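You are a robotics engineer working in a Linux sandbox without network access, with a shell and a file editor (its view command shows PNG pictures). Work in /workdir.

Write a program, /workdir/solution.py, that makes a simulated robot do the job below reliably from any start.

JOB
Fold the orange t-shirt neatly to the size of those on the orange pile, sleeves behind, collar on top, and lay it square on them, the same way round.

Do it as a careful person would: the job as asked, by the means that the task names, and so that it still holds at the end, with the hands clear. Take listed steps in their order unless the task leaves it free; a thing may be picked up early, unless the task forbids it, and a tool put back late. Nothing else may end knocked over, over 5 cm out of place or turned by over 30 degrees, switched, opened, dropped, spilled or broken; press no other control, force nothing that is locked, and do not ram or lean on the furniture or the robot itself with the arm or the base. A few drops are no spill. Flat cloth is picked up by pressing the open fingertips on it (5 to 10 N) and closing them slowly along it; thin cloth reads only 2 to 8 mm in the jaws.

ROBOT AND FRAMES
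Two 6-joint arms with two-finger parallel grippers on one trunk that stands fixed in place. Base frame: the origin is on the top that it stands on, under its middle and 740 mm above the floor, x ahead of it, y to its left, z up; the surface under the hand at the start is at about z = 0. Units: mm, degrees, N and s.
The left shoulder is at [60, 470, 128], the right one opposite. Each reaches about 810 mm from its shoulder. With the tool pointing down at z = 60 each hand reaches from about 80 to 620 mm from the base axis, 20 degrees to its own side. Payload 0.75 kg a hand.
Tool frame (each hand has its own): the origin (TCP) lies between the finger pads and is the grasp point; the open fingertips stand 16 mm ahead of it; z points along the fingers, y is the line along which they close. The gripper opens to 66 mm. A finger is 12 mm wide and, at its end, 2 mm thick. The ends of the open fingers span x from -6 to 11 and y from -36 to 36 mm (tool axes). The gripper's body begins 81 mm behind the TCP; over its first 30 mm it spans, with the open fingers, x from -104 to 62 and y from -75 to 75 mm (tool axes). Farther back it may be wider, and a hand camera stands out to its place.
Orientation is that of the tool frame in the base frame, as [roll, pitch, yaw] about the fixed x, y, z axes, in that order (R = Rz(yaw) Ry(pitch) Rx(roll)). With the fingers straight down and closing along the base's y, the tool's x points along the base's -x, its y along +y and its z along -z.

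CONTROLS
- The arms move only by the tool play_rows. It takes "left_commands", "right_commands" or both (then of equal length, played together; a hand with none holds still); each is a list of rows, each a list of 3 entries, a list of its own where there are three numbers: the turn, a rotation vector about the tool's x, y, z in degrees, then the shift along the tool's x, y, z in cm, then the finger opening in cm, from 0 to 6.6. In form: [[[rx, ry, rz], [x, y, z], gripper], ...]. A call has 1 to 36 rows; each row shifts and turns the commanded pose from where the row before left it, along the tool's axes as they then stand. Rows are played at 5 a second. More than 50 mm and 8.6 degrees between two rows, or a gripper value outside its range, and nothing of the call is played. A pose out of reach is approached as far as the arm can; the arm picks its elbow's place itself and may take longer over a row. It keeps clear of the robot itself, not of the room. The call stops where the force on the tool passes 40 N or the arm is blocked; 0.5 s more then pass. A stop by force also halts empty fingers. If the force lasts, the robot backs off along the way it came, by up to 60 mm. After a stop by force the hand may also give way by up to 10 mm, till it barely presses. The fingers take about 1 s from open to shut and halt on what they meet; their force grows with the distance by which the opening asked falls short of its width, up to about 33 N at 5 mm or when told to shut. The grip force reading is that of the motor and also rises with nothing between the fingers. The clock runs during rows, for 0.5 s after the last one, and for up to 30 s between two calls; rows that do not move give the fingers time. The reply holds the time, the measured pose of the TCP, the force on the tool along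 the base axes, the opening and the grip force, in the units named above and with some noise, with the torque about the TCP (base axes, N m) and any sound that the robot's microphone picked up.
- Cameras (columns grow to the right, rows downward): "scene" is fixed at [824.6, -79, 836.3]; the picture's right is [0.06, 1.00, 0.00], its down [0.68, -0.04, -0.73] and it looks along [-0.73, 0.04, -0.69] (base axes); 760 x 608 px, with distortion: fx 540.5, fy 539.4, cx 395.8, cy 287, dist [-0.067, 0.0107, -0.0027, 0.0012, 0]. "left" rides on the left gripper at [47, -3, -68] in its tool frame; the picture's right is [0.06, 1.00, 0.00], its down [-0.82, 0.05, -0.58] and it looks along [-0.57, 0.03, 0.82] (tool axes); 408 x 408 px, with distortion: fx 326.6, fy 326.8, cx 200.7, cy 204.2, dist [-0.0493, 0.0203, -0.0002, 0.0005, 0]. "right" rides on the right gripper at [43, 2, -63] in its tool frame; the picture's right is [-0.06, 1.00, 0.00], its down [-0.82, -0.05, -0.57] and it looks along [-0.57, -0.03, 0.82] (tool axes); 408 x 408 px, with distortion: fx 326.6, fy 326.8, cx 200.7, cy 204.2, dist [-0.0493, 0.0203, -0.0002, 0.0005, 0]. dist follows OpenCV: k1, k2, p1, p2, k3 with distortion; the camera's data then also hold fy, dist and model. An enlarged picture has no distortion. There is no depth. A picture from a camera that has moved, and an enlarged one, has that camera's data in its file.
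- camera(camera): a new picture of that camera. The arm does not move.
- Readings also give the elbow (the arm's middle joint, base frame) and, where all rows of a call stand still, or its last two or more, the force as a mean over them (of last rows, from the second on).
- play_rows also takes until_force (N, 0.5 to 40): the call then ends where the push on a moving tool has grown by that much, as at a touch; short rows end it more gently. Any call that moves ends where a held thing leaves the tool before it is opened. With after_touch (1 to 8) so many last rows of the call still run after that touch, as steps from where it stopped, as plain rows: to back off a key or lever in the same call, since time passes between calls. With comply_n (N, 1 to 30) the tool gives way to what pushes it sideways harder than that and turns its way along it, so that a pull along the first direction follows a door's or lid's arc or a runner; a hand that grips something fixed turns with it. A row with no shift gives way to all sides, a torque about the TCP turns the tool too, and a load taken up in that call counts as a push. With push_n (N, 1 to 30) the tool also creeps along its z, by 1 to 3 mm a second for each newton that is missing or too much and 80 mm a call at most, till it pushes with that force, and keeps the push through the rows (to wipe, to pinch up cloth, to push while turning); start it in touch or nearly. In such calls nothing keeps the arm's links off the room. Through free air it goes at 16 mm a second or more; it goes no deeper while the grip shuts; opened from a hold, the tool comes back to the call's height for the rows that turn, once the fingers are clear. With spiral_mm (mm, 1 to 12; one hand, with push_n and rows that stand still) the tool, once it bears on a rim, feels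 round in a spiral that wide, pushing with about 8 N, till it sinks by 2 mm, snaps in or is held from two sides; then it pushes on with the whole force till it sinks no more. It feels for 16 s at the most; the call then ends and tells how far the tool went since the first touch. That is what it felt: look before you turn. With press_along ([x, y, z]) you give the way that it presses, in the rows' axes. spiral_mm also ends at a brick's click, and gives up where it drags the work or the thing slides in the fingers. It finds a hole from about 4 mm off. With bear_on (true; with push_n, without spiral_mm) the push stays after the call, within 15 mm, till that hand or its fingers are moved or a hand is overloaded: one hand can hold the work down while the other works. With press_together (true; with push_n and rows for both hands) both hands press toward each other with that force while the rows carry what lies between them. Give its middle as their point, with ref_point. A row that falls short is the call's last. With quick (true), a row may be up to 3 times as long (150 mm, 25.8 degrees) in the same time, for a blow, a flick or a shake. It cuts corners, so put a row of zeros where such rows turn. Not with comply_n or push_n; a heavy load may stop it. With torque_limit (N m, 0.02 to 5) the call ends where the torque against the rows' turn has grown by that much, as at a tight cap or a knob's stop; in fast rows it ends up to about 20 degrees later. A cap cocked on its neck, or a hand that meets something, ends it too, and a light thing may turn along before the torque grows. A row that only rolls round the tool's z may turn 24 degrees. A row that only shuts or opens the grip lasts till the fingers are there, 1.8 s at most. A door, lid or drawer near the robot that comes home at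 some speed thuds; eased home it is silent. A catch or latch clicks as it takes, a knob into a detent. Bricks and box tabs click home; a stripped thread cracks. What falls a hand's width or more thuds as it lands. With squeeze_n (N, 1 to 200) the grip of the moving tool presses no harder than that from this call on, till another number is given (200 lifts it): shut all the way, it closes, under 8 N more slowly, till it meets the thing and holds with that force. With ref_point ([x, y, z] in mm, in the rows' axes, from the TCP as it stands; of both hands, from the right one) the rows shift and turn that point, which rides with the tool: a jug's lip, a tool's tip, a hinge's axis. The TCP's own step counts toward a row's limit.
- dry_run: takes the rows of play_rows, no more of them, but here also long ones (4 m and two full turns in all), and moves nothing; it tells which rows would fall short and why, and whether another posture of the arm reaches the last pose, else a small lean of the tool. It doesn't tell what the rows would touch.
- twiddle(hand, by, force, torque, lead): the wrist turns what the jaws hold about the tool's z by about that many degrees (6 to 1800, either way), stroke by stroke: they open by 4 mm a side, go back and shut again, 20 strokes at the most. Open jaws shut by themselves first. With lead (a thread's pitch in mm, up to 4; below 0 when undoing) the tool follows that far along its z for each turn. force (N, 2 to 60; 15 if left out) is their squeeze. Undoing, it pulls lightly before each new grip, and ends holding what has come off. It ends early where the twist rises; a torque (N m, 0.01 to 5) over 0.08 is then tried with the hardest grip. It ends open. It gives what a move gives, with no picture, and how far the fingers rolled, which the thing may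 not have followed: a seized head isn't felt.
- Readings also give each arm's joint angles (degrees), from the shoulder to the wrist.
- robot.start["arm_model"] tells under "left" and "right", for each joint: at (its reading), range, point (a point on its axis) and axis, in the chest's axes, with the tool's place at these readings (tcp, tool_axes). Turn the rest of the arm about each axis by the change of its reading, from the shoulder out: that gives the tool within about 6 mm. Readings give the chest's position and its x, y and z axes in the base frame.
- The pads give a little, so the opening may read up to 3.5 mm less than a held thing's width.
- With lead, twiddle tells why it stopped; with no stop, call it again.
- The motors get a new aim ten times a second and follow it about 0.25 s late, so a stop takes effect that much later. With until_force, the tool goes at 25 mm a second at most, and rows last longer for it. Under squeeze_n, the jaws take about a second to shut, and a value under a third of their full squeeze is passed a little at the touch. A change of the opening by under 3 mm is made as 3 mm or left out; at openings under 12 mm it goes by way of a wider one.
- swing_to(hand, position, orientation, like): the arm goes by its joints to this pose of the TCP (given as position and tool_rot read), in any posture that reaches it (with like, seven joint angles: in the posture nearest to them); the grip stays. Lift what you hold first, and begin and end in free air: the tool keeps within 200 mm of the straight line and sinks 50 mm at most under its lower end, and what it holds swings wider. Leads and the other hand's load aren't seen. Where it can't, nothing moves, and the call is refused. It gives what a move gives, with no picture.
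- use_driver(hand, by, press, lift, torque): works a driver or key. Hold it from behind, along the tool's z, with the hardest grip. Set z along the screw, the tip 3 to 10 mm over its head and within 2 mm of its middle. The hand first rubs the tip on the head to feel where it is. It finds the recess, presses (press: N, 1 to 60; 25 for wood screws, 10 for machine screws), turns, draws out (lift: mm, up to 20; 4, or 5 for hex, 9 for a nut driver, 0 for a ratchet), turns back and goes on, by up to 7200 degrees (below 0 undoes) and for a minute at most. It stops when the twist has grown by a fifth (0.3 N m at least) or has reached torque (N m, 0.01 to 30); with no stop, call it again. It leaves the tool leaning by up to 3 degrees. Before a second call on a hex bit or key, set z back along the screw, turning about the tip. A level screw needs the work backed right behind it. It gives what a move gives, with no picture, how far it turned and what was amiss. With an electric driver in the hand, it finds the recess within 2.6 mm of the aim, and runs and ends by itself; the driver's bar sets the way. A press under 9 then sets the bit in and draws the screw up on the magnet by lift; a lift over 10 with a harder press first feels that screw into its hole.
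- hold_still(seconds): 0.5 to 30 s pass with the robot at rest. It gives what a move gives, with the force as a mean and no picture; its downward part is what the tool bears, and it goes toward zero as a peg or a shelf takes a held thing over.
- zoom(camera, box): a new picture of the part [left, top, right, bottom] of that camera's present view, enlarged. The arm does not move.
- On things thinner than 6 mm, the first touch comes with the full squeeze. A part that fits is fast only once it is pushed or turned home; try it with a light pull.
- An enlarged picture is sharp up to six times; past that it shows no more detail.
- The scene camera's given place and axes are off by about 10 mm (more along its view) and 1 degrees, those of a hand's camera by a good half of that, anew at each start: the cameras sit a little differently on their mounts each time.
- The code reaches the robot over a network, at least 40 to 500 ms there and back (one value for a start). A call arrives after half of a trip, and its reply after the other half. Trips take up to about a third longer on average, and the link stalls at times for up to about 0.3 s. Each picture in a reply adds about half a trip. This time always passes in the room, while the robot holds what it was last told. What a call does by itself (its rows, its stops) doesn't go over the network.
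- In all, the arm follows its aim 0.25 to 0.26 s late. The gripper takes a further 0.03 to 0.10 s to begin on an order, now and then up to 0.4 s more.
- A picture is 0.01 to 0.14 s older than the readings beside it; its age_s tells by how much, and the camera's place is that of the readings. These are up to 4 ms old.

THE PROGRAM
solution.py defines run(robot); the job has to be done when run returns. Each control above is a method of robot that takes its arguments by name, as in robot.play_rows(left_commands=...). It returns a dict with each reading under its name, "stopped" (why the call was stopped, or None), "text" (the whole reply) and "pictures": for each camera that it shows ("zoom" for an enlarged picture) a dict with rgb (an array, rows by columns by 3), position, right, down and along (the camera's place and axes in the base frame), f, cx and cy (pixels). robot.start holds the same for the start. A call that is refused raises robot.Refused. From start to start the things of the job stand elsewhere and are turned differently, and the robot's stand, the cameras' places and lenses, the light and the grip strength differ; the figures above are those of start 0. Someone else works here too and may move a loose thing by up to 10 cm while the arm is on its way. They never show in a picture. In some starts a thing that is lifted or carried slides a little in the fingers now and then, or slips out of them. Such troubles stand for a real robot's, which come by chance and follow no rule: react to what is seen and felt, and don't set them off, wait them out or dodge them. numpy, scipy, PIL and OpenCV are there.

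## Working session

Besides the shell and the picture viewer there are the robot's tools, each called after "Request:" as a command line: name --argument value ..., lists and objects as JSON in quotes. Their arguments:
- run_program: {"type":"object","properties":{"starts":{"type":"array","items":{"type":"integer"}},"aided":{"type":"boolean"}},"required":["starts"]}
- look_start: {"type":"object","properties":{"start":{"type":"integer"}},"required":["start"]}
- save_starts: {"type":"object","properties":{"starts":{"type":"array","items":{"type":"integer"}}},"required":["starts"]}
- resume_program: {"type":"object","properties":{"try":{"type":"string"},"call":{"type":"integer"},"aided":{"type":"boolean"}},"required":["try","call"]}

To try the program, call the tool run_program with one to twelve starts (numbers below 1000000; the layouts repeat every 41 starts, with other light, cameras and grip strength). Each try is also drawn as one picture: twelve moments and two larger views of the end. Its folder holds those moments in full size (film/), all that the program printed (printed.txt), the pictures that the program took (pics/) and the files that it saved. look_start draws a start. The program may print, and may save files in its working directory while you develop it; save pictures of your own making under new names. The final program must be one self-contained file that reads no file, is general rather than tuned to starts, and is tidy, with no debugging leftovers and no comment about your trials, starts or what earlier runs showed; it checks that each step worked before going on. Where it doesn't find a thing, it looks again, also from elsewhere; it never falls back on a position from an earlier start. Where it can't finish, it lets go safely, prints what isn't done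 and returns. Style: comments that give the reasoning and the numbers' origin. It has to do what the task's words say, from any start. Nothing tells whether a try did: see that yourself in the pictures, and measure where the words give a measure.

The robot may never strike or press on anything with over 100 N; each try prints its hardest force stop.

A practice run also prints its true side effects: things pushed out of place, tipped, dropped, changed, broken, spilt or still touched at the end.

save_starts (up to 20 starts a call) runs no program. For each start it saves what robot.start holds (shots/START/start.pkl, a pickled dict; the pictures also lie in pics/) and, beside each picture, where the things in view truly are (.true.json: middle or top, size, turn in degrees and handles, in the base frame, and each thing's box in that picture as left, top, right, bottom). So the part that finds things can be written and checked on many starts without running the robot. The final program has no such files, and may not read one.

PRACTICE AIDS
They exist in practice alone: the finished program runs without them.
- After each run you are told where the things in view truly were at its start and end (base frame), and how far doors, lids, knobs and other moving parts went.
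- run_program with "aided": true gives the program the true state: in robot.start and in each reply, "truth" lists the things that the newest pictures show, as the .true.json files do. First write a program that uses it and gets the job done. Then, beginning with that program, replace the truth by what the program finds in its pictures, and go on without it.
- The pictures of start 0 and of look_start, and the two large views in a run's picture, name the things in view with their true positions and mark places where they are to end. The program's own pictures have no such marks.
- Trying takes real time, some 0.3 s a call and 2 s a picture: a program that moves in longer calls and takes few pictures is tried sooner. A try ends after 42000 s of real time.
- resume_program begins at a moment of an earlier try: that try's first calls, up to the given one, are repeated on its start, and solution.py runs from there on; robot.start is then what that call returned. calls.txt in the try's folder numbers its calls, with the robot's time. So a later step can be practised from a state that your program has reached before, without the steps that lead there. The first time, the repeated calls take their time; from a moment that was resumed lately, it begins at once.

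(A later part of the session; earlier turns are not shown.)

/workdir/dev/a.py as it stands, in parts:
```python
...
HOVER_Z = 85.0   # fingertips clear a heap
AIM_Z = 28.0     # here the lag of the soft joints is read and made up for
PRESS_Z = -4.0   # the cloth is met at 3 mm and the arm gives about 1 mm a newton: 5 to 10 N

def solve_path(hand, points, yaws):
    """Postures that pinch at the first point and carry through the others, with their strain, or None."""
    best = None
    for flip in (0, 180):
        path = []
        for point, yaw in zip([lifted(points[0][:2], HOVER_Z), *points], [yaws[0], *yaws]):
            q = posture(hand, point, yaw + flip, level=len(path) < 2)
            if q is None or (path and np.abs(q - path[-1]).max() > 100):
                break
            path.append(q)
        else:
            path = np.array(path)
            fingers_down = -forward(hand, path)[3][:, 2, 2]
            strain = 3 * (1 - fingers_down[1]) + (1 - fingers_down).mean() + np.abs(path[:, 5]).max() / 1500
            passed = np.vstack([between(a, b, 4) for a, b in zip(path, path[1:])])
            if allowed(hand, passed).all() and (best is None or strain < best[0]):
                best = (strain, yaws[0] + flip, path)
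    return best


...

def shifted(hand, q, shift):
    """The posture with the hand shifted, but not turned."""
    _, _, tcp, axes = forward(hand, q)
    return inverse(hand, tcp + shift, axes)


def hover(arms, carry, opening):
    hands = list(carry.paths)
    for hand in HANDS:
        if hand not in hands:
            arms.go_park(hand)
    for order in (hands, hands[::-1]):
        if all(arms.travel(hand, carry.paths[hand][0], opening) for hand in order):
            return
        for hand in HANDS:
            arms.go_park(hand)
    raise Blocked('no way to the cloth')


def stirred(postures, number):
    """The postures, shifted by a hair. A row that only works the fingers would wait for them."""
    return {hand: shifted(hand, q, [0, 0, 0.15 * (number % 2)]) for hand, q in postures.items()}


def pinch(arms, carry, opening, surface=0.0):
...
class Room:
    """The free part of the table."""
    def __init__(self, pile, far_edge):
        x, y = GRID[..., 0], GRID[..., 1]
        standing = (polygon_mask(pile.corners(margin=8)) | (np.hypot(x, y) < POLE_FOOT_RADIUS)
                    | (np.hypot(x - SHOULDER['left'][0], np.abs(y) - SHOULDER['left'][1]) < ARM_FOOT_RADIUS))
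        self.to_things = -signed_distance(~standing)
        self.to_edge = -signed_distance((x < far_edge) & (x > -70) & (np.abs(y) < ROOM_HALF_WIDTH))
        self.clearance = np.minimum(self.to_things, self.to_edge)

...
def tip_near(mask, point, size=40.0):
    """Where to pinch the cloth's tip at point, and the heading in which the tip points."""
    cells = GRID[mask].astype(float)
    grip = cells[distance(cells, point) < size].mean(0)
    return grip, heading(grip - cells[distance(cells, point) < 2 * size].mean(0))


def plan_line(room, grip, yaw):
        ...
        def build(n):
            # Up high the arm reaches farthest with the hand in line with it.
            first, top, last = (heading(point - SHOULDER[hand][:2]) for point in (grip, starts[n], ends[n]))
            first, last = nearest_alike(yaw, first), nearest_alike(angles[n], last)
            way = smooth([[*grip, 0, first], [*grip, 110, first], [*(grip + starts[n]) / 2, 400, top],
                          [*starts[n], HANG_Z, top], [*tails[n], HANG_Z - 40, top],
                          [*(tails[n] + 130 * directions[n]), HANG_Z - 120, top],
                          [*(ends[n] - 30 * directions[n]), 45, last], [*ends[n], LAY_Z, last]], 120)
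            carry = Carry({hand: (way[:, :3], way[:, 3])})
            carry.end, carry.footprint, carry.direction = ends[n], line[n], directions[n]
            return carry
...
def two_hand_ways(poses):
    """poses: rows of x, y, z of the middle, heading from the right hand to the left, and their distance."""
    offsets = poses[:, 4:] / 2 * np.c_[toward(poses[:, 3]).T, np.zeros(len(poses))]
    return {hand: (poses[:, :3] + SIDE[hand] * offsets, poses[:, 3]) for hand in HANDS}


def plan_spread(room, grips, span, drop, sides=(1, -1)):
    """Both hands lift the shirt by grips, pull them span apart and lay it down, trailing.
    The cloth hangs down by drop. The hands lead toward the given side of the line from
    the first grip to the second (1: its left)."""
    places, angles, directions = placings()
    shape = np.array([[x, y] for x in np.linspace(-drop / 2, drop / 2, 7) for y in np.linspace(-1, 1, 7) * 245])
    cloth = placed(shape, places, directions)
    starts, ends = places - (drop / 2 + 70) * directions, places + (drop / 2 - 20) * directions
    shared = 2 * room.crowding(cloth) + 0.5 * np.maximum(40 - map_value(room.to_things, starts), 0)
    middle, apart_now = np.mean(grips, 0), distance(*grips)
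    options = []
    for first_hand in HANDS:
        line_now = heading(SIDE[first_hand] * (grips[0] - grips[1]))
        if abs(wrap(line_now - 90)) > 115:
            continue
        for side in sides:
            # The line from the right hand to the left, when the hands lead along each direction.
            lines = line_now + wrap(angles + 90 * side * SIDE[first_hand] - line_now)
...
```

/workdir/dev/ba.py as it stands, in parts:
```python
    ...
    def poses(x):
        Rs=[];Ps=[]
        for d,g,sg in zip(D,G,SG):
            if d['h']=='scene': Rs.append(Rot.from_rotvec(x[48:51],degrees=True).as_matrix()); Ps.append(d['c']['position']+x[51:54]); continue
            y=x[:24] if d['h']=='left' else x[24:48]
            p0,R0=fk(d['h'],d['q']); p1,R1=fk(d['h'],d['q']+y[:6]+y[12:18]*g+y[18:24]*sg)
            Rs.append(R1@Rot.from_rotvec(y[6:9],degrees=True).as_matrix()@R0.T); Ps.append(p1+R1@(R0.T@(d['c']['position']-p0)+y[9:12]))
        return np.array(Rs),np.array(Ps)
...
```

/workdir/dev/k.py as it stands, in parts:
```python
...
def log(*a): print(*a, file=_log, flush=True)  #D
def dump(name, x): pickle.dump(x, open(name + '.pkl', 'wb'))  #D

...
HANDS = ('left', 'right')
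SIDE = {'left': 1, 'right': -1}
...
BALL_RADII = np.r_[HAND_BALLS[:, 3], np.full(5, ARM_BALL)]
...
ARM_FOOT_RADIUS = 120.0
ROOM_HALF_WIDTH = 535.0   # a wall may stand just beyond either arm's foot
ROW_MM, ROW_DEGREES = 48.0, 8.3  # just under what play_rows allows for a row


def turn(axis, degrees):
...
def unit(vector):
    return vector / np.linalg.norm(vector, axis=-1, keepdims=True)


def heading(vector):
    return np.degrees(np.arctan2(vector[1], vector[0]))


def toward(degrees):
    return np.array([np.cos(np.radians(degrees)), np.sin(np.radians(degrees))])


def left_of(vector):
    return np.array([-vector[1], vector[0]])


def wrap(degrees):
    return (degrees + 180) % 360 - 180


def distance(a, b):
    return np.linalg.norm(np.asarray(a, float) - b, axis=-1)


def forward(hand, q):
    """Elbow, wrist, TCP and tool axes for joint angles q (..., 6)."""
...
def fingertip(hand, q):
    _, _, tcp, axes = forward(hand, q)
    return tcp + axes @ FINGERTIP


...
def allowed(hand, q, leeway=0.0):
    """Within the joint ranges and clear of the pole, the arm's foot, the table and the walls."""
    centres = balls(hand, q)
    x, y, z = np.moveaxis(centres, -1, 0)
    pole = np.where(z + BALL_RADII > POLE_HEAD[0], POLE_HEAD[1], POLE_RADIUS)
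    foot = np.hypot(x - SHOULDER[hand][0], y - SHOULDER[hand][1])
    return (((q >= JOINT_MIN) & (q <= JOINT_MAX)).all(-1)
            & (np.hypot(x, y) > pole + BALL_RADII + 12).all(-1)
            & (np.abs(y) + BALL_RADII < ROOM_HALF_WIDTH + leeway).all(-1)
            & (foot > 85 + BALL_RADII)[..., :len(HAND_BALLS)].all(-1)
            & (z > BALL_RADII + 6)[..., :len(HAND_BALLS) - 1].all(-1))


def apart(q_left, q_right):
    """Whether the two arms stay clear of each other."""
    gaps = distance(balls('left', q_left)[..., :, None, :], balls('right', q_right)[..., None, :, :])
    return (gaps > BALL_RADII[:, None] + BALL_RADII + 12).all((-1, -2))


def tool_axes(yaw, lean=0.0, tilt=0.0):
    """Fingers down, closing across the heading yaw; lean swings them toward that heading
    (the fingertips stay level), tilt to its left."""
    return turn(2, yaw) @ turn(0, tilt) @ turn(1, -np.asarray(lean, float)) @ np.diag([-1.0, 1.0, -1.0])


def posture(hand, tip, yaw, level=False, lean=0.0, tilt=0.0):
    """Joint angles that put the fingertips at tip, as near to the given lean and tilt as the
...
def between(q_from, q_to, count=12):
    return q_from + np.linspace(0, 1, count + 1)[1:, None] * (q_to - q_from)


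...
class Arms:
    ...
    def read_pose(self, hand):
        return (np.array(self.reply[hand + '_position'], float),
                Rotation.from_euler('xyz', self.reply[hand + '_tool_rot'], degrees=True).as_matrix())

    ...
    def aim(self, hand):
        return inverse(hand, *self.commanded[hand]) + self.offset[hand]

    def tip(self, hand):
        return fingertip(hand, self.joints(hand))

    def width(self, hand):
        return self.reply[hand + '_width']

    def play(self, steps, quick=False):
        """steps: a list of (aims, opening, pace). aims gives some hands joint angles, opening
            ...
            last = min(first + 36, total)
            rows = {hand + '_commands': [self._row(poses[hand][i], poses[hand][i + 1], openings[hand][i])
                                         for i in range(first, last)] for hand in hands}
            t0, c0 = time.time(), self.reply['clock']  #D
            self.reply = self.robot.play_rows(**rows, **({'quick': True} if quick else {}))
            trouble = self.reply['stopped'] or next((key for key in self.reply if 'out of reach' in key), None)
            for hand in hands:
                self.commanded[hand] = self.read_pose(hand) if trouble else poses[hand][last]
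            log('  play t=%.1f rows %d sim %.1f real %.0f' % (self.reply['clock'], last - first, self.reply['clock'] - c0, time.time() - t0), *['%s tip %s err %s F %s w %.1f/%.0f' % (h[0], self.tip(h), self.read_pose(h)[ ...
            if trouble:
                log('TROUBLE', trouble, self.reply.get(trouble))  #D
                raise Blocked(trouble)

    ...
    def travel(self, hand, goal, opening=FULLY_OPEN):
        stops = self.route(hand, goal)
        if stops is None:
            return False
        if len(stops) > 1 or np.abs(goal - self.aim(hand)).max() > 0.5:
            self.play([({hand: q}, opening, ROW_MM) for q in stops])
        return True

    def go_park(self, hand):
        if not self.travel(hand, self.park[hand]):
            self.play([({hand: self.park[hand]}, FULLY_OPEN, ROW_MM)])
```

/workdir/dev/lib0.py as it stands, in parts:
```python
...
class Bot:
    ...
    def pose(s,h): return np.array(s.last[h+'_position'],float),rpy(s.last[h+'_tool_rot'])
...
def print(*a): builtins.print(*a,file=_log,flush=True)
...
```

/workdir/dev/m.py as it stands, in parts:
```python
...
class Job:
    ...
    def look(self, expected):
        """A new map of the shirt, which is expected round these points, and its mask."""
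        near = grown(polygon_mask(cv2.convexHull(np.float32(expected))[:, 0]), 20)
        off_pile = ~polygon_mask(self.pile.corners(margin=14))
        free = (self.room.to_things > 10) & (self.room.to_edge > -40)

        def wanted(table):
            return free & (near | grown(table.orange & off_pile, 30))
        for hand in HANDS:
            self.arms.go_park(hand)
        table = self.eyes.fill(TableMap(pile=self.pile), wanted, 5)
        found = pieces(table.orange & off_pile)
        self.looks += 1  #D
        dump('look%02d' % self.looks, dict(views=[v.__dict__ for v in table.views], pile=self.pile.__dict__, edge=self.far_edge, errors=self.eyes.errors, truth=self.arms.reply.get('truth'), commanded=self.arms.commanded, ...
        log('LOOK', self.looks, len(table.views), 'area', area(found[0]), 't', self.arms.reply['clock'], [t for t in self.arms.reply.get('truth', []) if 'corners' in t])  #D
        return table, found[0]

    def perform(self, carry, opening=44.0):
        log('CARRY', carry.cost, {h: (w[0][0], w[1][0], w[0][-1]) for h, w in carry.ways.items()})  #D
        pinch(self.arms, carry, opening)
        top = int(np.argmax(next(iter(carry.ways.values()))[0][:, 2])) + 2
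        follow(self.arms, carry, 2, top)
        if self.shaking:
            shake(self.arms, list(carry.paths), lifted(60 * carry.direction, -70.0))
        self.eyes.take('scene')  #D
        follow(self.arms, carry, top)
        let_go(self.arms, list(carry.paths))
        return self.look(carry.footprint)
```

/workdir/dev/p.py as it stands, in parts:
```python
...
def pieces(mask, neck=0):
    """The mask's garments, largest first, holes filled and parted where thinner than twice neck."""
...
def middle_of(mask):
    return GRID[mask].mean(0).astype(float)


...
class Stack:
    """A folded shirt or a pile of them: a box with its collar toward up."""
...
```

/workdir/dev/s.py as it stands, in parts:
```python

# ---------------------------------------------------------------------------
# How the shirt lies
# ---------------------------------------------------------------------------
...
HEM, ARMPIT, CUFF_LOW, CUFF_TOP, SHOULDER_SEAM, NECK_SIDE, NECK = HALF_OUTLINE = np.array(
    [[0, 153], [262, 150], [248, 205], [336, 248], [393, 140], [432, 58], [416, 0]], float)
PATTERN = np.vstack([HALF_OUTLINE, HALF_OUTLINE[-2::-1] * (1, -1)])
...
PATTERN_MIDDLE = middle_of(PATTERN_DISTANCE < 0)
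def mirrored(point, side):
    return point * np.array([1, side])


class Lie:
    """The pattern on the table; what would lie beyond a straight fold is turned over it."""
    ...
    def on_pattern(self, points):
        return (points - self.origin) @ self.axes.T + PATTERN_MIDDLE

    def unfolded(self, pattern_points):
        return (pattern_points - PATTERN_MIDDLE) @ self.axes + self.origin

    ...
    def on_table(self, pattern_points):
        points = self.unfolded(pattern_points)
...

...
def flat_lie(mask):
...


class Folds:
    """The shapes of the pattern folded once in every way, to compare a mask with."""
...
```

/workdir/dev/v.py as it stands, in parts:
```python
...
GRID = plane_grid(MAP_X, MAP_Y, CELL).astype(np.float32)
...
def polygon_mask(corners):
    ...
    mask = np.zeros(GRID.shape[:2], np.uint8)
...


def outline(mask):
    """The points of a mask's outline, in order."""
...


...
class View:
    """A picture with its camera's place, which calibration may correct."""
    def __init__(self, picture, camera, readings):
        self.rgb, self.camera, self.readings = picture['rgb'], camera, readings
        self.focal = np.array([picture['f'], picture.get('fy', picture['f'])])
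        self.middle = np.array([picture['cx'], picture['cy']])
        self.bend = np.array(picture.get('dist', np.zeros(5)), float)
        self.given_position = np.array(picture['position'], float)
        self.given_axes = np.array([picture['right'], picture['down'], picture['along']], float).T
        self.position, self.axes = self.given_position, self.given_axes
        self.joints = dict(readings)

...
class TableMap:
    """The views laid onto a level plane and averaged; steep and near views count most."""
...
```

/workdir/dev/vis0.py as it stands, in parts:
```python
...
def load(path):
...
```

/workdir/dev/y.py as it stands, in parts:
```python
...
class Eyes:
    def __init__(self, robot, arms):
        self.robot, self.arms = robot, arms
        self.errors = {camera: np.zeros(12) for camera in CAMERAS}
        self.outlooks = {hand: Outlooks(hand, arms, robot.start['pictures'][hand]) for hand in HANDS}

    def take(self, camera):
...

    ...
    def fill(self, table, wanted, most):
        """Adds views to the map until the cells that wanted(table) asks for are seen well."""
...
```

View /tmp/a.png

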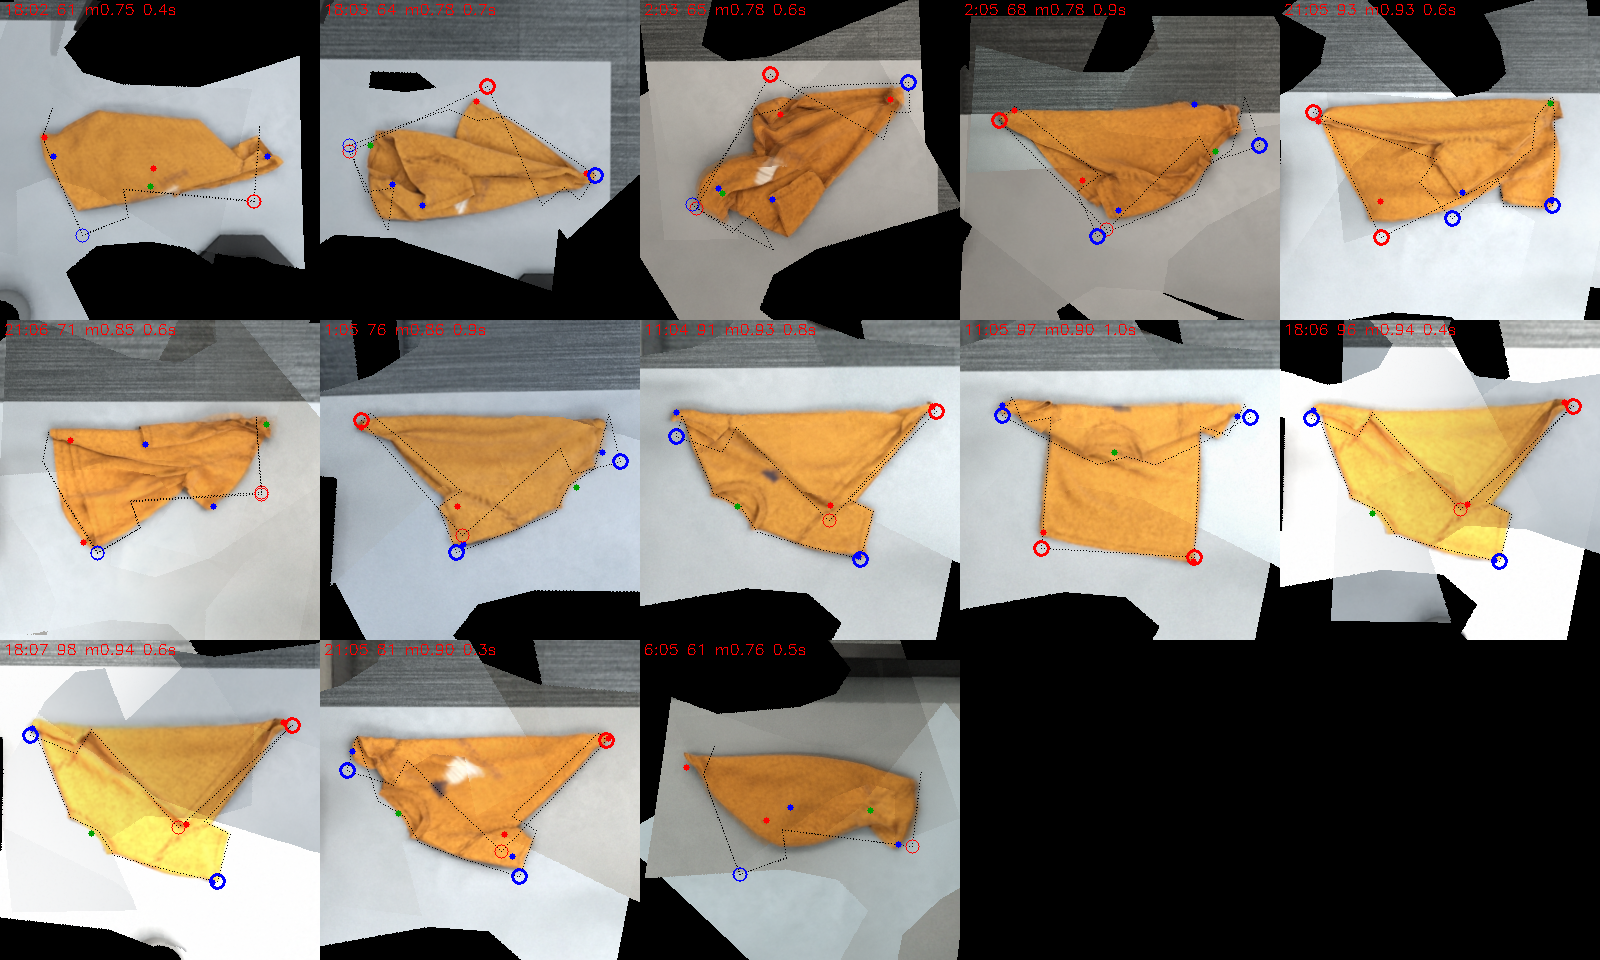

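```bash
cd /workdir/dev
python - <<'E'
import re
s=open('a.py').read()
old=s[s.index('def solve_path'):s.index('def shifted')]
new='''def solve_path(hand, way):
    """Postures that pinch at the way's first point and carry through the others, with their strain, or None."""
    best = None
    for flip in (1, -1):
        path, strains = [], []
        for *point, yaw, lean, tilt in [[*way[0, :2], HOVER_Z, *way[0, 3:]], *way]:
            wish = (yaw + 90 * (1 - flip), flip * lean, flip * tilt)
            q = posture(hand, np.array(point), wish[0], len(path) < 2, *wish[1:])
            if q is None or (path and np.abs(q - path[-1]).max() > 100):
                break
            path.append(q)
            strains.append(1 - forward(hand, q)[3][:, 2] @ tool_axes(*wish)[:, 2])
        else:
            path = np.array(path)
            strain = 3 * strains[1] + strains[-1] + np.mean(strains) + np.abs(path[:, 5]).max() / 1500
            passed = np.vstack([between(a, b, 4) for a, b in zip(path, path[1:])])
            if allowed(hand, passed).all() and (best is None or strain < best[0]):
                best = (strain, path)
    return best


class Carry:
    """One pinch with one or both hands, and the way that the fingertips go from there."""

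    def __init__(self, ways, opening=44.0, surface=0.0, pace=ROW_MM):
        """ways: for each hand rows of x, y, z, the heading of the ridge in its jaws, lean and tilt."""
        self.ways = {hand: np.pad(way, ((0, 0), (0, 6 - way.shape[1]))) for hand, way in ways.items()}
        self.opening, self.surface, self.pace = opening, surface, pace
        self.paths, self.strain = {}, 0.0
        for hand, way in self.ways.items():
            solved = solve_path(hand, way)
            if solved is None:
                self.strain = np.inf
                return
            self.strain += solved[0]
            self.paths[hand] = solved[1]
        if len(ways) == 2 and not apart(self.paths['left'], self.paths['right']).all():
            self.strain = np.inf

    @property
    def possible(self):
        return np.isfinite(self.strain)


'''
s=s.replace(old,new)
old=s[s.index('def stirred'):s.index('# ---------------------------------------------------------------------------\n# Where there is room')]
new='''def pinch(arms, carry):
    hover(arms, carry, carry.opening)
    down = {hand: path[1] for hand, path in carry.paths.items()}
    over = {hand: shifted(hand, q, [0, 0, carry.surface + AIM_Z]) for hand, q in down.items()}
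    arms.play([(over, None, 30)])
    pressed = {}
    for hand, q in down.items():
        lag = np.clip(fingertip(hand, over[hand]) - arms.tip(hand), -10, 10)
        pressed[hand] = shifted(hand, q, lag + [0, 0, carry.surface + PRESS_Z])
    arms.play([(pressed, None, 14)])
    arms.play([(pressed, 0.0, ROW_MM)])
    log('pinched', [(h, arms.tip(h), fingertip(h, down[h]), arms.width(h)) for h in down])  #D


def follow(arms, carry, first=2, last=None):
    count = len(next(iter(carry.paths.values())))
    arms.play([({hand: path[i] for hand, path in carry.paths.items()}, None, carry.pace)
               for i in range(first, last or count)])


def let_go(arms, hands, opening=24.0):
    here = {hand: arms.aim(hand) for hand in hands}
    above = {}
    for hand in hands:
        back = unit([0, 0, 1] - forward(hand, here[hand])[3][:, 2])
        raised = [shifted(hand, here[hand], rise * way) for rise in (80, 55, 30) for way in (back, np.array([0, 0, 1]))]
        above[hand] = next((q for q in raised if allowed(hand, q)), here[hand])
    arms.play([(here, opening, ROW_MM)])
    arms.play([(above, None, 25)])


def smooth(corners, spacing=70.0):
    """Rows along a polyline, no more than spacing mm and 45 degrees of heading apart."""
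    corners = np.array(corners, float)
    rows = [corners[0]]
    for a, b in zip(corners, corners[1:]):
        count = max(1, distance(a[:3], b[:3]) / spacing, np.abs(a - b)[3:4].sum() / 45)
        rows += list(between(a, b, int(np.ceil(count))))
    return np.array(rows)


'''
s=s.replace(old,new)
s=s.replace('''def hover(arms, carry, opening):''','''def hover(arms, carry, opening):''')
s=s.replace("carry = Carry({hand: (way[:, :3], way[:, 3])})","carry = Carry({hand: way})")
s=s.replace("return {hand: (poses[:, :3] + SIDE[hand] * offsets, poses[:, 3]) for hand in HANDS}","return {hand: np.c_[poses[:, :3] + SIDE[hand] * offsets, poses[:, 3]] for hand in HANDS}")
open('a.py','w').write(s)
s=open('k.py').read()
s=s.replace("""        if len(stops) > 1 or np.abs(goal - self.aim(hand)).max() > 0.5:""","""        if len(stops) > 1 or np.abs(goal - self.aim(hand)).max() > 0.5 or opening != self.opening[hand]:""")
open('k.py','w').write(s)
s=open('m.py').read()
old=s[s.index('    def perform'):]
new='''    def perform(self, carry):
        log('CARRY', carry.strain, {h: (w[0], w[-1]) for h, w in carry.ways.items()})  #D
        self.marks = [w[i, :2] for w in carry.ways.values() for i in (0, -1)]  #D
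        pinch(self.arms, carry)
        top = int(np.argmax(next(iter(carry.ways.values()))[:, 2])) + 2
        follow(self.arms, carry, 2, top)
        self.eyes.take('scene')  #D
        follow(self.arms, carry, top)
        self.eyes.take('scene')  #D
        let_go(self.arms, list(carry.paths))
'''
s=s.replace(old,new).replace("clock=self.arms.reply['clock']))","clock=self.arms.reply['clock'], marks=getattr(self, 'marks', [])))")
open('m.py','w').write(s)
E
cat > r.py <<'E'


def restore(robot, path, start):
    """Debug only: a Job from a stored look."""
    D = pickle.load(open(path, 'rb')); S = pickle.load(open('/workdir/shots/%d/start.pkl' % start, 'rb'))
    class Fake: pass
    fake = Fake(); fake.start = S
    job = Job(fake)
    job.arms.robot = job.eyes.robot = robot
    job.arms.reply = robot.start
    job.arms.commanded = D['commanded']
    job.arms.opening = {h: 66.0 for h in HANDS}
    job.eyes.errors = D['errors']; job.arms.offset = {h: D['errors'][h][:6] for h in HANDS}
    job.pile = Stack(**{k: D['pile'][k] for k in ('centre', 'up', 'width', 'length', 'top')}); job.far_edge = D['edge']
    job.room = Room(job.pile, job.far_edge)
    def mk(d):
        v = View.__new__(View); v.__dict__.update(d); return v
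    table = TableMap([mk(d) for d in D['views']], pile=job.pile)
    return job, table, pieces(table.orange & ~polygon_mask(job.pile.corners(14)))[0]
E
cat > e7.py <<'E'


def fold_way(grip, goal, along, rise, land, turn_from=0.0, turn_to=0.0):
    """along: ridge parallel to the fold. turn: finger swing toward the travel direction."""
    d = heading(goal - grip)
    rows = []
    for part, z in ((0, 0), (0.04, 0.45 * rise), (0.25, 0.9 * rise), (0.5, rise), (0.8, 0.75 * rise + 0.25 * land), (1, land)):
        swing = turn_from + (turn_to - turn_from) * min(1, part * 1.25)
        rows.append([*(grip + part * (goal - grip)), z, *((d - 90, 0, swing) if along else (d, swing, 0))])
    return np.array(rows)


def best_carry(ways, **kw):
    if len(ways) == 1:
        options = [Carry({h: ways[0]}, **kw) for h in HANDS]
    else:
        options = [Carry(dict(zip(hs, ways)), **kw) for hs in (HANDS, HANDS[::-1])]
    c = min(options, key=lambda c: c.strain)
    return c if c.possible else None


def go(job, carry, mask, extra=()):
    if carry is None:
        log('NO CARRY'); return None
    try:
        job.perform(carry)
    except Blocked as e:
        log('BLOCKED', e); let_go(job.arms, list(carry.paths))
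    return job.look(getattr(carry, 'footprint', outline(mask)))


def side_way(lie, x, y, side, line, along, opening, turn_from=0.0, turn_to=-45.0):
    exit_at = y - opening / 2 if along else y - 14
    goal = 2 * (line + 4) - exit_at
    return fold_way(lie.unfolded(np.array([x, side * y])), lie.unfolded(np.array([x, side * goal])), along,
                    0.55 * (exit_at - line) + 18, 16, turn_from, turn_to)


def plan_transfer(job, grip, facing, length):
    pile = job.pile
    options = []
    for hand in HANDS:
        for more in (0, 360, -360):
            turned = wrap(heading(pile.up) - facing) + more
            if abs(turned) > 270: continue
            first, last = facing - 90, facing - 90 + turned
            at = lambda s: pile.centre + s * pile.up
            high = pile.top + length + 30
            end = -pile.length / 2 + 18
            way = smooth([[*grip, 0, first, 0, 0], [*(grip + 20 * toward(facing)), 70, first, 0, 0],
                          [*(grip + 0.7 * length * toward(facing)), high, first, 0, 0],
                          [*at(pile.length / 2 + 30), high, last, 0, 0],
                          [*at(pile.length / 2 + 30), high - 55, last, 0, 0],
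                          [*at(pile.length / 2 - 70), high - 95, last, 0, 15],
                          [*at(end + 20), pile.top + 45, last, 0, 40], [*at(end), pile.top + 18, last, 0, 45]], 80)
            options.append(Carry({hand: way}, opening=44.0, surface=2.0, pace=30.0))
    c = min(options, key=lambda c: c.strain)
    return c if c.possible else None


def pile_look(job):
    table = TableMap(z=55.0)
    near = polygon_mask(job.pile.corners(40))
    job.eyes.fill(table, lambda t: near, 3)
    dump('pilelook%.0f' % job.arms.reply['clock'], dict(views=[v.__dict__ for v in table.views], pile=job.pile.__dict__, truth=job.arms.reply.get('truth')))
    log('PILE LOOK', job.arms.reply.get('truth'))


def run(robot):
    job, table, mask = restore(robot, '/workdir/runs/010_start11/look05.pkl', 11)
    lie = Folds().lie(mask)
    points = outline(mask)
    grips = []
    for side in (1, -1):
        corner = lie.on_table(mirrored(HEM, side))
        grips.append(tip_near(mask, points[np.argmin(distance(points, corner))])[0])
    away = np.sign(left_of(grips[1] - grips[0]) @ (grips[0] - middle_of(mask)))
    carry = plan_spread(job.room, grips, distance(*grips) + 4, 420, sides=(away,))
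    table, mask = go(job, carry, mask)
    lie = flat_lie(mask); log('flat', lie.match, lie.origin, lie.angle)
    if lie.match < 0.75: return
    # side 1: both hands if possible, ridge along the fold
    ways = [side_way(lie, 320, 212, 1, 92, True, 36), side_way(lie, 25, 135, 1, 82, True, 36)]
    both = best_carry(ways, opening=36.0, pace=25.0)
    for carry in [both] if both else [best_carry([w], opening=36.0, pace=25.0) for w in ways]:
        table, mask = go(job, carry, mask) or (table, mask)
    for w in [side_way(lie, 310, 220, -1, 92, False, 36, 30), side_way(lie, 40, 140, -1, 82, False, 36, 30)]:
        table, mask = go(job, best_carry([w], opening=36.0, pace=25.0), mask) or (table, mask)
    # hem over the collar
    ways = [fold_way(lie.unfolded(np.array([22, s * 60.0])), lie.unfolded(np.array([365, s * 60.0])), True, 120, 22, 0, -40) for s in (1, -1)]
    table, mask = go(job, best_carry(ways, opening=44.0, pace=30.0), mask) or (table, mask)
    edge = np.percentile(lie.on_pattern(outline(mask))[:, 0], 3)
    carry = plan_transfer(job, lie.unfolded(np.array([edge + 16, 0])), lie.angle + 180, 229)
    if carry:
        job.perform(carry)
        job.arms.go_park('left'); job.arms.go_park('right')
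        pile_look(job)
E
./build.sh k.py v.py c.py y.py p.py s.py a.py m.py r.py e7.py
cat > fake.py <<'E'
# offline robot: follows commands exactly, returns stored pictures
import sys,os
os.chdir('/tmp'); exec(open('/workdir/solution.py').read())
S=pickle.load(open('/workdir/shots/11/start.pkl','rb'))
class R:
    start=dict(S)
    def __init__(s,cmd):
        s.pose={h:[np.array(cmd[h][0]),np.array(cmd[h][1])] for h in HANDS}; s.t=0; s.start=s.reply()
    def reply(s):
        r=dict(stopped=None,clock=s.t)
        for h in HANDS:
            r[h+'_position']=s.pose[h][0]; r[h+'_tool_rot']=Rotation.from_matrix(s.pose[h][1]).as_euler('xyz',degrees=True); r[h+'_width']=5; r[h+'_force']=[0,0,0]; r[h+'_finger_force']=0
        return r
    def play_rows(s,left_commands=None,right_commands=None,**k):
        for h,rows in (('left',left_commands),('right',right_commands)):
            for t,d,g in rows or []:
                assert np.linalg.norm(t)<=8.6 and np.linalg.norm(d)<=5, (t,d)
                s.pose[h][0]=s.pose[h][0]+s.pose[h][1]@np.array(d)*10; s.pose[h][1]=s.pose[h][1]@Rotation.from_rotvec(t,degrees=True).as_matrix()
        s.t+=0.2*len(left_commands or right_commands)+0.5
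        return s.reply()
    def camera(s,camera): return dict(pictures=S['pictures'])
E
cat > t7.py <<'E'
exec(open('/workdir/dev/fake.py').read())
D=pickle.load(open('/workdir/runs/010_start11/look05.pkl','rb'))
state={}
def look(self,expected):
    if 'lie' not in state:
        c=state['carry']; end=np.mean([w[-1,:2] for w in c.ways.values()],0); ang=heading(-c.direction)
        state['lie']=Lie(*(end+(PATTERN_MIDDLE[0]-30)*toward(ang)),ang); print('laid',state['lie'].origin,ang)
    L=state['lie']; state['n']=state.get('n',0)+1
    return None,polygon_mask(L.unfolded(PATTERN if state['n']<5 else np.array([[200,94],[430,94],[430,-94],[200,-94.]])))
Job.look=look
p0=Job.perform
def perf(self,c): state['carry']=c; print('carry %.2f'%c.strain,{h:(w[0],w[-1]) for h,w in c.ways.items()}); p0(self,c)
Job.perform=perf
pile_look=lambda job:0
run(R(D['commanded']))
E
rm -f /tmp/log.txt; time python t7.py; grep -c . /tmp/log.txt; grep 'NO CARRY' /tmp/log.txt; tail -3 ../runs/010_start11/calls.txt
```

```text
1294 ../solution.py
carry 0.20 {'left': (array([271.6, 134.4,   0. ,  80.6,   0. ,   0. ]), array([ 50. , 136.8,  12. ,  90. ,   0. ,   0. ])), 'right': (array([ 227.5, -131.6,    0. ,   80.6,    0. ,    0. ]), array([  50. , -136.8,   12. ,   90. ,    0. ,    0. ]))}
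laid [240.6   0. ] -7.016709298534876e-15
carry 0.23 {'left': (array([ 339.8,  211.3,    0. , -179.9,    0. ,    0. ]), array([ 340. ,   -2.7,   16. , -179.9,    0. ,  -45. ]))}
carry 0.27 {'right': (array([ 330.3, -220.7,    0. ,   90.1,   30. ,    0. ]), array([330. ,  13.3,  16. ,  90.1, -45. ,   0. ]))}
37
NO CARRY
NO CARRY
NO CARRY
148 301.6 s play_rows
149 302.4 s play_rows
150 302.6 s camera
real	0m2.635s
user	0m2.789s
sys	0m0.147s
```

```bash
cd /workdir/dev; python - <<'E'
s=open('a.py').read()
s=s.replace("def plan_spread(room, grips, span, drop, sides=(1, -1)):","def plan_spread(room, grips, span, drop, sides=(1, -1), dislike=None):")
s=s.replace("    middle, apart_now = np.mean(grips, 0), distance(*grips)","    if dislike:\n        shared = shared + dislike(ends, directions)\n    middle, apart_now = np.mean(grips, 0), distance(*grips)")
open('a.py','w').write(s)
s=open('e7.py').read()
s=s.replace("sides=(away,))","sides=(away,), dislike=lambda e, d: 2 * np.maximum(165 - np.linalg.norm(e, axis=1), 0))")
open('e7.py','w').write(s)
E
./build.sh k.py v.py c.py y.py p.py s.py a.py m.py r.py e7.py; rm -f /tmp/log.txt; time python t7.py; grep 'NO CARRY' /tmp/log.txt
```

```text
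1296 ../solution.py
carry 0.36 {'left': (array([271.6, 134.4,   0. ,  80.6,   0. ,   0. ]), array([121.9, 271.4,  12. ,  75. ,   0. ,   0. ])), 'right': (array([ 227.5, -131.6,    0. ,   80.6,    0. ,    0. ]), array([51.1,  7. , 12. , 75. ,  0. ,  0. ]))}
laid [270.5  89.9] -15.000000000000014
carry 0.06 {'left': (array([ 421.3,  268.4,    0. , -194.9,    0. ,    0. ]), array([ 366.2,   61.7,   16. , -194.9,    0. ,  -45. ]))}
carry 0.06 {'left': (array([ 116.4,  270. ,    0. , -194.9,    0. ,    0. ]), array([  95.8,  192.7,   16. , -194.9,    0. ,  -45. ]))}
carry 0.58 {'right': (array([ 300.4, -146.4,    0. ,   75.1,   30. ,    0. ]), array([360.6,  79.7,  16. ,  75.1, -45. ,   0. ]))}
NO CARRY
NO CARRY
real	0m2.736s
user	0m2.931s
sys	0m0.115s
```

```bash
cd /workdir/dev; sed -i 's/dislike=lambda e, d: .*$/dislike=lambda e, d: 3 * distance(e, (165, -30)) + 300 * distance(d, (-1, 0)))/' e7.py
./build.sh k.py v.py c.py y.py p.py s.py a.py m.py r.py e7.py; rm -f /tmp/log.txt; time python t7.py; grep 'NO CARRY' /tmp/log.txt
```

```text
1296 ../solution.py
carry 0.32 {'left': (array([271.6, 134.4,   0. ,  80.6,   0. ,   0. ]), array([170. , 106.8,  12. ,  90. ,   0. ,   0. ])), 'right': (array([ 227.5, -131.6,    0. ,   80.6,    0. ,    0. ]), array([ 170. , -166.8,   12. ,   90. ,    0. ,    0. ]))}
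laid [360.6 -30. ] -7.016709298534876e-15
carry 0.65 {'left': (array([ 459.8,  181.3,    0. , -179.9,    0. ,    0. ]), array([ 460. ,  -32.7,   16. , -179.9,    0. ,  -45. ])), 'right': (array([ 164.8,  104. ,    0. , -179.9,    0. ,    0. ]), array([ 164.9,   24. ,   16. , -179.9,    0. ,  -45. ]))}
carry 0.38 {'right': (array([ 450.2, -250.7,    0. ,   90.1,   30. ,    0. ]), array([450. , -16.7,  16. ,  90.1, -45. ,   0. ]))}
carry 0.06 {'right': (array([ 180.2, -171. ,    0. ,   90.1,   30. ,    0. ]), array([180. , -77. ,  16. ,  90.1, -45. ,   0. ]))}
NO CARRY
real	0m2.751s
user	0m2.892s
sys	0m0.144s
```

```bash
cd /workdir/dev; python - <<'E'
s=open('e7.py').read()
s=s.replace("""    table, mask = go(job, best_carry(ways, opening=44.0, pace=30.0), mask) or (table, mask)""","""    for w, o in zip(ways, ways[::-1]): w[:, 4] = 25 * np.sign(toward(w[0, 3]) @ (o[0, :2] - w[0, :2]))
    table, mask = go(job, best_carry(ways, opening=44.0, pace=30.0), mask) or (table, mask)""").replace("(165, -30)","(140, -30)").replace("3 * distance(e","3 * distance(e")
open('e7.py','w').write(s)
E
./build.sh k.py v.py c.py y.py p.py s.py a.py m.py r.py e7.py; rm -f /tmp/log.txt; time python t7.py; grep 'NO CARRY' /tmp/log.txt
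```

```text
1297 ../solution.py
carry 0.28 {'left': (array([271.6, 134.4,   0. ,  80.6,   0. ,   0. ]), array([140. , 106.8,  12. ,  90. ,   0. ,   0. ])), 'right': (array([ 227.5, -131.6,    0. ,   80.6,    0. ,    0. ]), array([ 140. , -166.8,   12. ,   90. ,    0. ,    0. ]))}
laid [330.6 -30. ] -7.016709298534876e-15
carry 0.57 {'left': (array([ 429.9,  181.3,    0. , -180. ,    0. ,    0. ]), array([ 430. ,  -32.7,   16. , -180. ,    0. ,  -45. ])), 'right': (array([ 134.9,  104. ,    0. , -180. ,    0. ,    0. ]), array([ 135.,   24.,   16., -180.,    0.,  -45.]))}
carry 0.32 {'right': (array([ 420.2, -250.8,    0. ,   90. ,   30. ,    0. ]), array([420. , -16.8,  16. ,  90. , -45. ,   0. ]))}
carry 0.05 {'right': (array([ 150.1, -171. ,    0. ,   90. ,   30. ,    0. ]), array([150.1, -77. ,  16. ,  90. , -45. ,   0. ]))}
NO CARRY
real	0m2.858s
user	0m3.053s
sys	0m0.111s
```

```bash
cd /workdir/dev; cat > t8.py <<'E'
exec(open('/workdir/dev/fake.py').read())
lie=Lie(330.6,-30,0)
ways = [fold_way(lie.unfolded(np.array([22, s * 60.0])), lie.unfolded(np.array([365, s * 60.0])), True, 120, 22, 0, -40) for s in (1, -1)]
for w, o in zip(ways, ways[::-1]): w[:, 4] = 25 * np.sign(toward(w[0, 3]) @ (o[0, :2] - w[0, :2]))
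P={}
for h,w in zip(HANDS,ways):
    print(w); r=solve_path(h,w); print(r); P[h]=r[1] if r else None
print(apart(P['left'],P['right']))
E
python t8.py
```

```text
[[132.   29.7   0.  -90.   25.    0. ]
 [145.8  29.7  54.  -90.   25.   -2. ]
 [217.8  29.7 108.  -90.   25.  -12.5]
 [303.5  29.7 120.  -90.   25.  -25. ]
 [406.4  29.7  95.5 -90.   25.  -40. ]
 [475.   29.7  22.  -90.   25.  -40. ]]
(np.float64(0.08096677632545345), array([[-78.4,   6.4, 111. ,  -7.9,  38.3,  16.7],
       [-78.4,  15.8, 117.1, -12.5,  23.1,  22.1],
       [-75.2,  10.1, 112.7, -14.3,  34.2,  24.5],
       [-60.3,  12.8,  98.2, -27.5,  55.3,  40. ],
       [-47.1,  26.8,  76.9, -35.8,  76. ,  46.1],
       [-35.6,  53.1,  41. , -47.3,  96.5,  42.2],
       [-31. ,  62.9,  36.7, -50.2,  85.4,  53.4]]))
[[132.  -90.3   0.  -90.  -25.    0. ]
 [145.8 -90.3  54.  -90.  -25.   -2. ]
 [217.8 -90.3 108.  -90.  -25.  -12.5]
 [303.5 -90.3 120.  -90.  -25.  -25. ]
 [406.4 -90.3  95.5 -90.  -25.  -40. ]
 [475.  -90.3  22.  -90.  -25.  -40. ]]
(np.float64(0.047755095038734575), array([[ 76.1,  -3.8, 123.7,   9.9,  36.1, -20.7],
       [ 76.1,   7.3, 130.3,  18.2,  19. , -30. ],
       [ 72.3,   0.7, 125.5,  17.6,  31.6, -30.4],
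       [ 55.4,   3.9, 110.4,  29.5,  54.6, -46.8],
       [ 41.7,  18.7,  89.7,  36.1,  75.2, -53.4],
       [ 31.6,  46.5,  52.2,  42.4,  99.6, -48.8],
       [ 27.9,  59.9,  39.3,  41.6,  93.7, -55.1]]))
[False False False False False  True  True]
```

```bash
cd /workdir/dev; sed -i 's/w\[:, 4\] = 25 \*/w[:, 4] = 35 */; s/s \* 60.0/s * 62.0/g' e7.py
./build.sh k.py v.py c.py y.py p.py s.py a.py m.py r.py e7.py; rm -f /tmp/log.txt; time python t7.py; grep 'NO CARRY' /tmp/log.txt
```

```text
1297 ../solution.py
carry 0.28 {'left': (array([271.6, 134.4,   0. ,  80.6,   0. ,   0. ]), array([140. , 106.8,  12. ,  90. ,   0. ,   0. ])), 'right': (array([ 227.5, -131.6,    0. ,   80.6,    0. ,    0. ]), array([ 140. , -166.8,   12. ,   90. ,    0. ,    0. ]))}
laid [330.6 -30. ] -7.016709298534876e-15
carry 0.57 {'left': (array([ 429.9,  181.3,    0. , -180. ,    0. ,    0. ]), array([ 430. ,  -32.7,   16. , -180. ,    0. ,  -45. ])), 'right': (array([ 134.9,  104. ,    0. , -180. ,    0. ,    0. ]), array([ 135.,   24.,   16., -180.,    0.,  -45.]))}
carry 0.32 {'right': (array([ 420.2, -250.8,    0. ,   90. ,   30. ,    0. ]), array([420. , -16.8,  16. ,  90. , -45. ,   0. ]))}
carry 0.05 {'right': (array([ 150.1, -171. ,    0. ,   90. ,   30. ,    0. ]), array([150.1, -77. ,  16. ,  90. , -45. ,   0. ]))}
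carry 0.16 {'left': (array([132.,  31.,   0., -90.,  35.,   0.]), array([475. ,  31.3,  22. , -90. ,  35. , -40. ])), 'right': (array([132.1, -93. ,   0. , -90. , -35. ,   0. ]), array([475.1, -92.7,  22. , -90. , -35. , -40. ]))}
real	0m2.923s
user	0m3.078s
sys	0m0.126s
```

```bash
cd /workdir/dev; python - <<'E'
s=open('k.py').read()
s=s.replace("ROOM_HALF_WIDTH = 535.0   # a wall may stand just beyond either arm's foot\n","""ROOM_HALF_WIDTH = 535.0   # a wall may stand just beyond either arm's foot
# From and to which y the room is known to be free; it grows where the pile lies farther out.
FREE_Y = np.array([-ROOM_HALF_WIDTH, ROOM_HALF_WIDTH])
""")
s=s.replace("& (np.abs(y) + BALL_RADII < ROOM_HALF_WIDTH + leeway).all(-1)","& ((y - BALL_RADII > FREE_Y[0] - leeway) & (y + BALL_RADII < FREE_Y[1] + leeway)).all(-1)")
open('k.py','w').write(s)
s=open('a.py').read()
s=s.replace("""        x, y = GRID[..., 0], GRID[..., 1]
        standing""","""        x, y = GRID[..., 0], GRID[..., 1]
        FREE_Y[:] = np.percentile(np.r_[FREE_Y, pile.corners(margin=10)[:, 1]], [0, 100])
        standing""")
open('a.py','w').write(s)
s=open('e7.py').read()
s=s.replace("for more in (0, 360, -360):","for more, over in [(m, o) for m in (0, 360, -360) for o in (30, 5, -20)]:").replace("pile.length / 2 + 30","pile.length / 2 + over")
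s=s.replace("            options.append(Carry({hand: way}, opening=44.0, surface=2.0, pace=30.0))","            options.append(Carry({hand: way}, opening=44.0, surface=2.0, pace=30.0)); options[-1].strain += (30 - over) / 200")
open('e7.py','w').write(s)
E
./build.sh k.py v.py c.py y.py p.py s.py a.py m.py r.py e7.py; rm -f /tmp/log.txt; time python t7.py; grep 'NO CARRY' /tmp/log.txt
```

```text
1300 ../solution.py
carry 0.28 {'left': (array([271.6, 134.4,   0. ,  80.6,   0. ,   0. ]), array([140. , 106.8,  12. ,  90. ,   0. ,   0. ])), 'right': (array([ 227.5, -131.6,    0. ,   80.6,    0. ,    0. ]), array([ 140. , -166.8,   12. ,   90. ,    0. ,    0. ]))}
laid [330.6 -30. ] -7.016709298534876e-15
carry 0.57 {'left': (array([ 429.9,  181.3,    0. , -180. ,    0. ,    0. ]), array([ 430. ,  -32.7,   16. , -180. ,    0. ,  -45. ])), 'right': (array([ 134.9,  104. ,    0. , -180. ,    0. ,    0. ]), array([ 135.,   24.,   16., -180.,    0.,  -45.]))}
carry 0.32 {'right': (array([ 420.2, -250.8,    0. ,   90. ,   30. ,    0. ]), array([420. , -16.8,  16. ,  90. , -45. ,   0. ]))}
carry 0.05 {'right': (array([ 150.1, -171. ,    0. ,   90. ,   30. ,    0. ]), array([150.1, -77. ,  16. ,  90. , -45. ,   0. ]))}
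carry 0.16 {'left': (array([132.,  31.,   0., -90.,  35.,   0.]), array([475. ,  31.3,  22. , -90. ,  35. , -40. ])), 'right': (array([132.1, -93. ,   0. , -90. , -35. ,   0. ]), array([475.1, -92.7,  22. , -90. , -35. , -40. ]))}
carry 0.22 {'left': (array([325.9, -30.8,   0. ,  90. ,   0. ,   0. ]), array([400.2, 434.9,  53. ,  64.1,   0. ,  45. ]))}
real	0m3.043s
user	0m3.212s
sys	0m0.124s
```

Request:
resume_program --try "010_start11" --call 149 --aided true

```text
start 11: the program ran to its end; ended at 577 s after 141 calls; force stops 0; side effects: none; picture: runs/013_start11/film.png
truly, at the start (base frame, mm): orange t-shirt middle [423.0, -30.0, 28.0], its own corners (two of the hem, then the upper outer ends) [[484.0, -54.0, 2.0], [464.0, 36.0, 2.0], [437.0, 66.0, 1.0], [459.0, -116.0, 1.0]], the middle of its top edge [326.0, 0.0, 2.0], 21% lying open; folded orange t-shirt middle [316.0, 475.0, 31.0], turned 63.0 degrees; folded orange t-shirt middle [323.0, 476.0, 10.0], turned 61.0 degrees
truly, at the end (base frame, mm): orange t-shirt middle [312.0, 491.0, 61.0], its own corners (two of the hem, then the upper outer ends) [[259.0, 470.0, 43.0], [323.0, 541.0, 43.0], [247.0, 601.0, 3.0], [224.0, 521.0, 85.0]], the middle of its top edge [244.0, 509.0, 89.0], 27% lying open
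```

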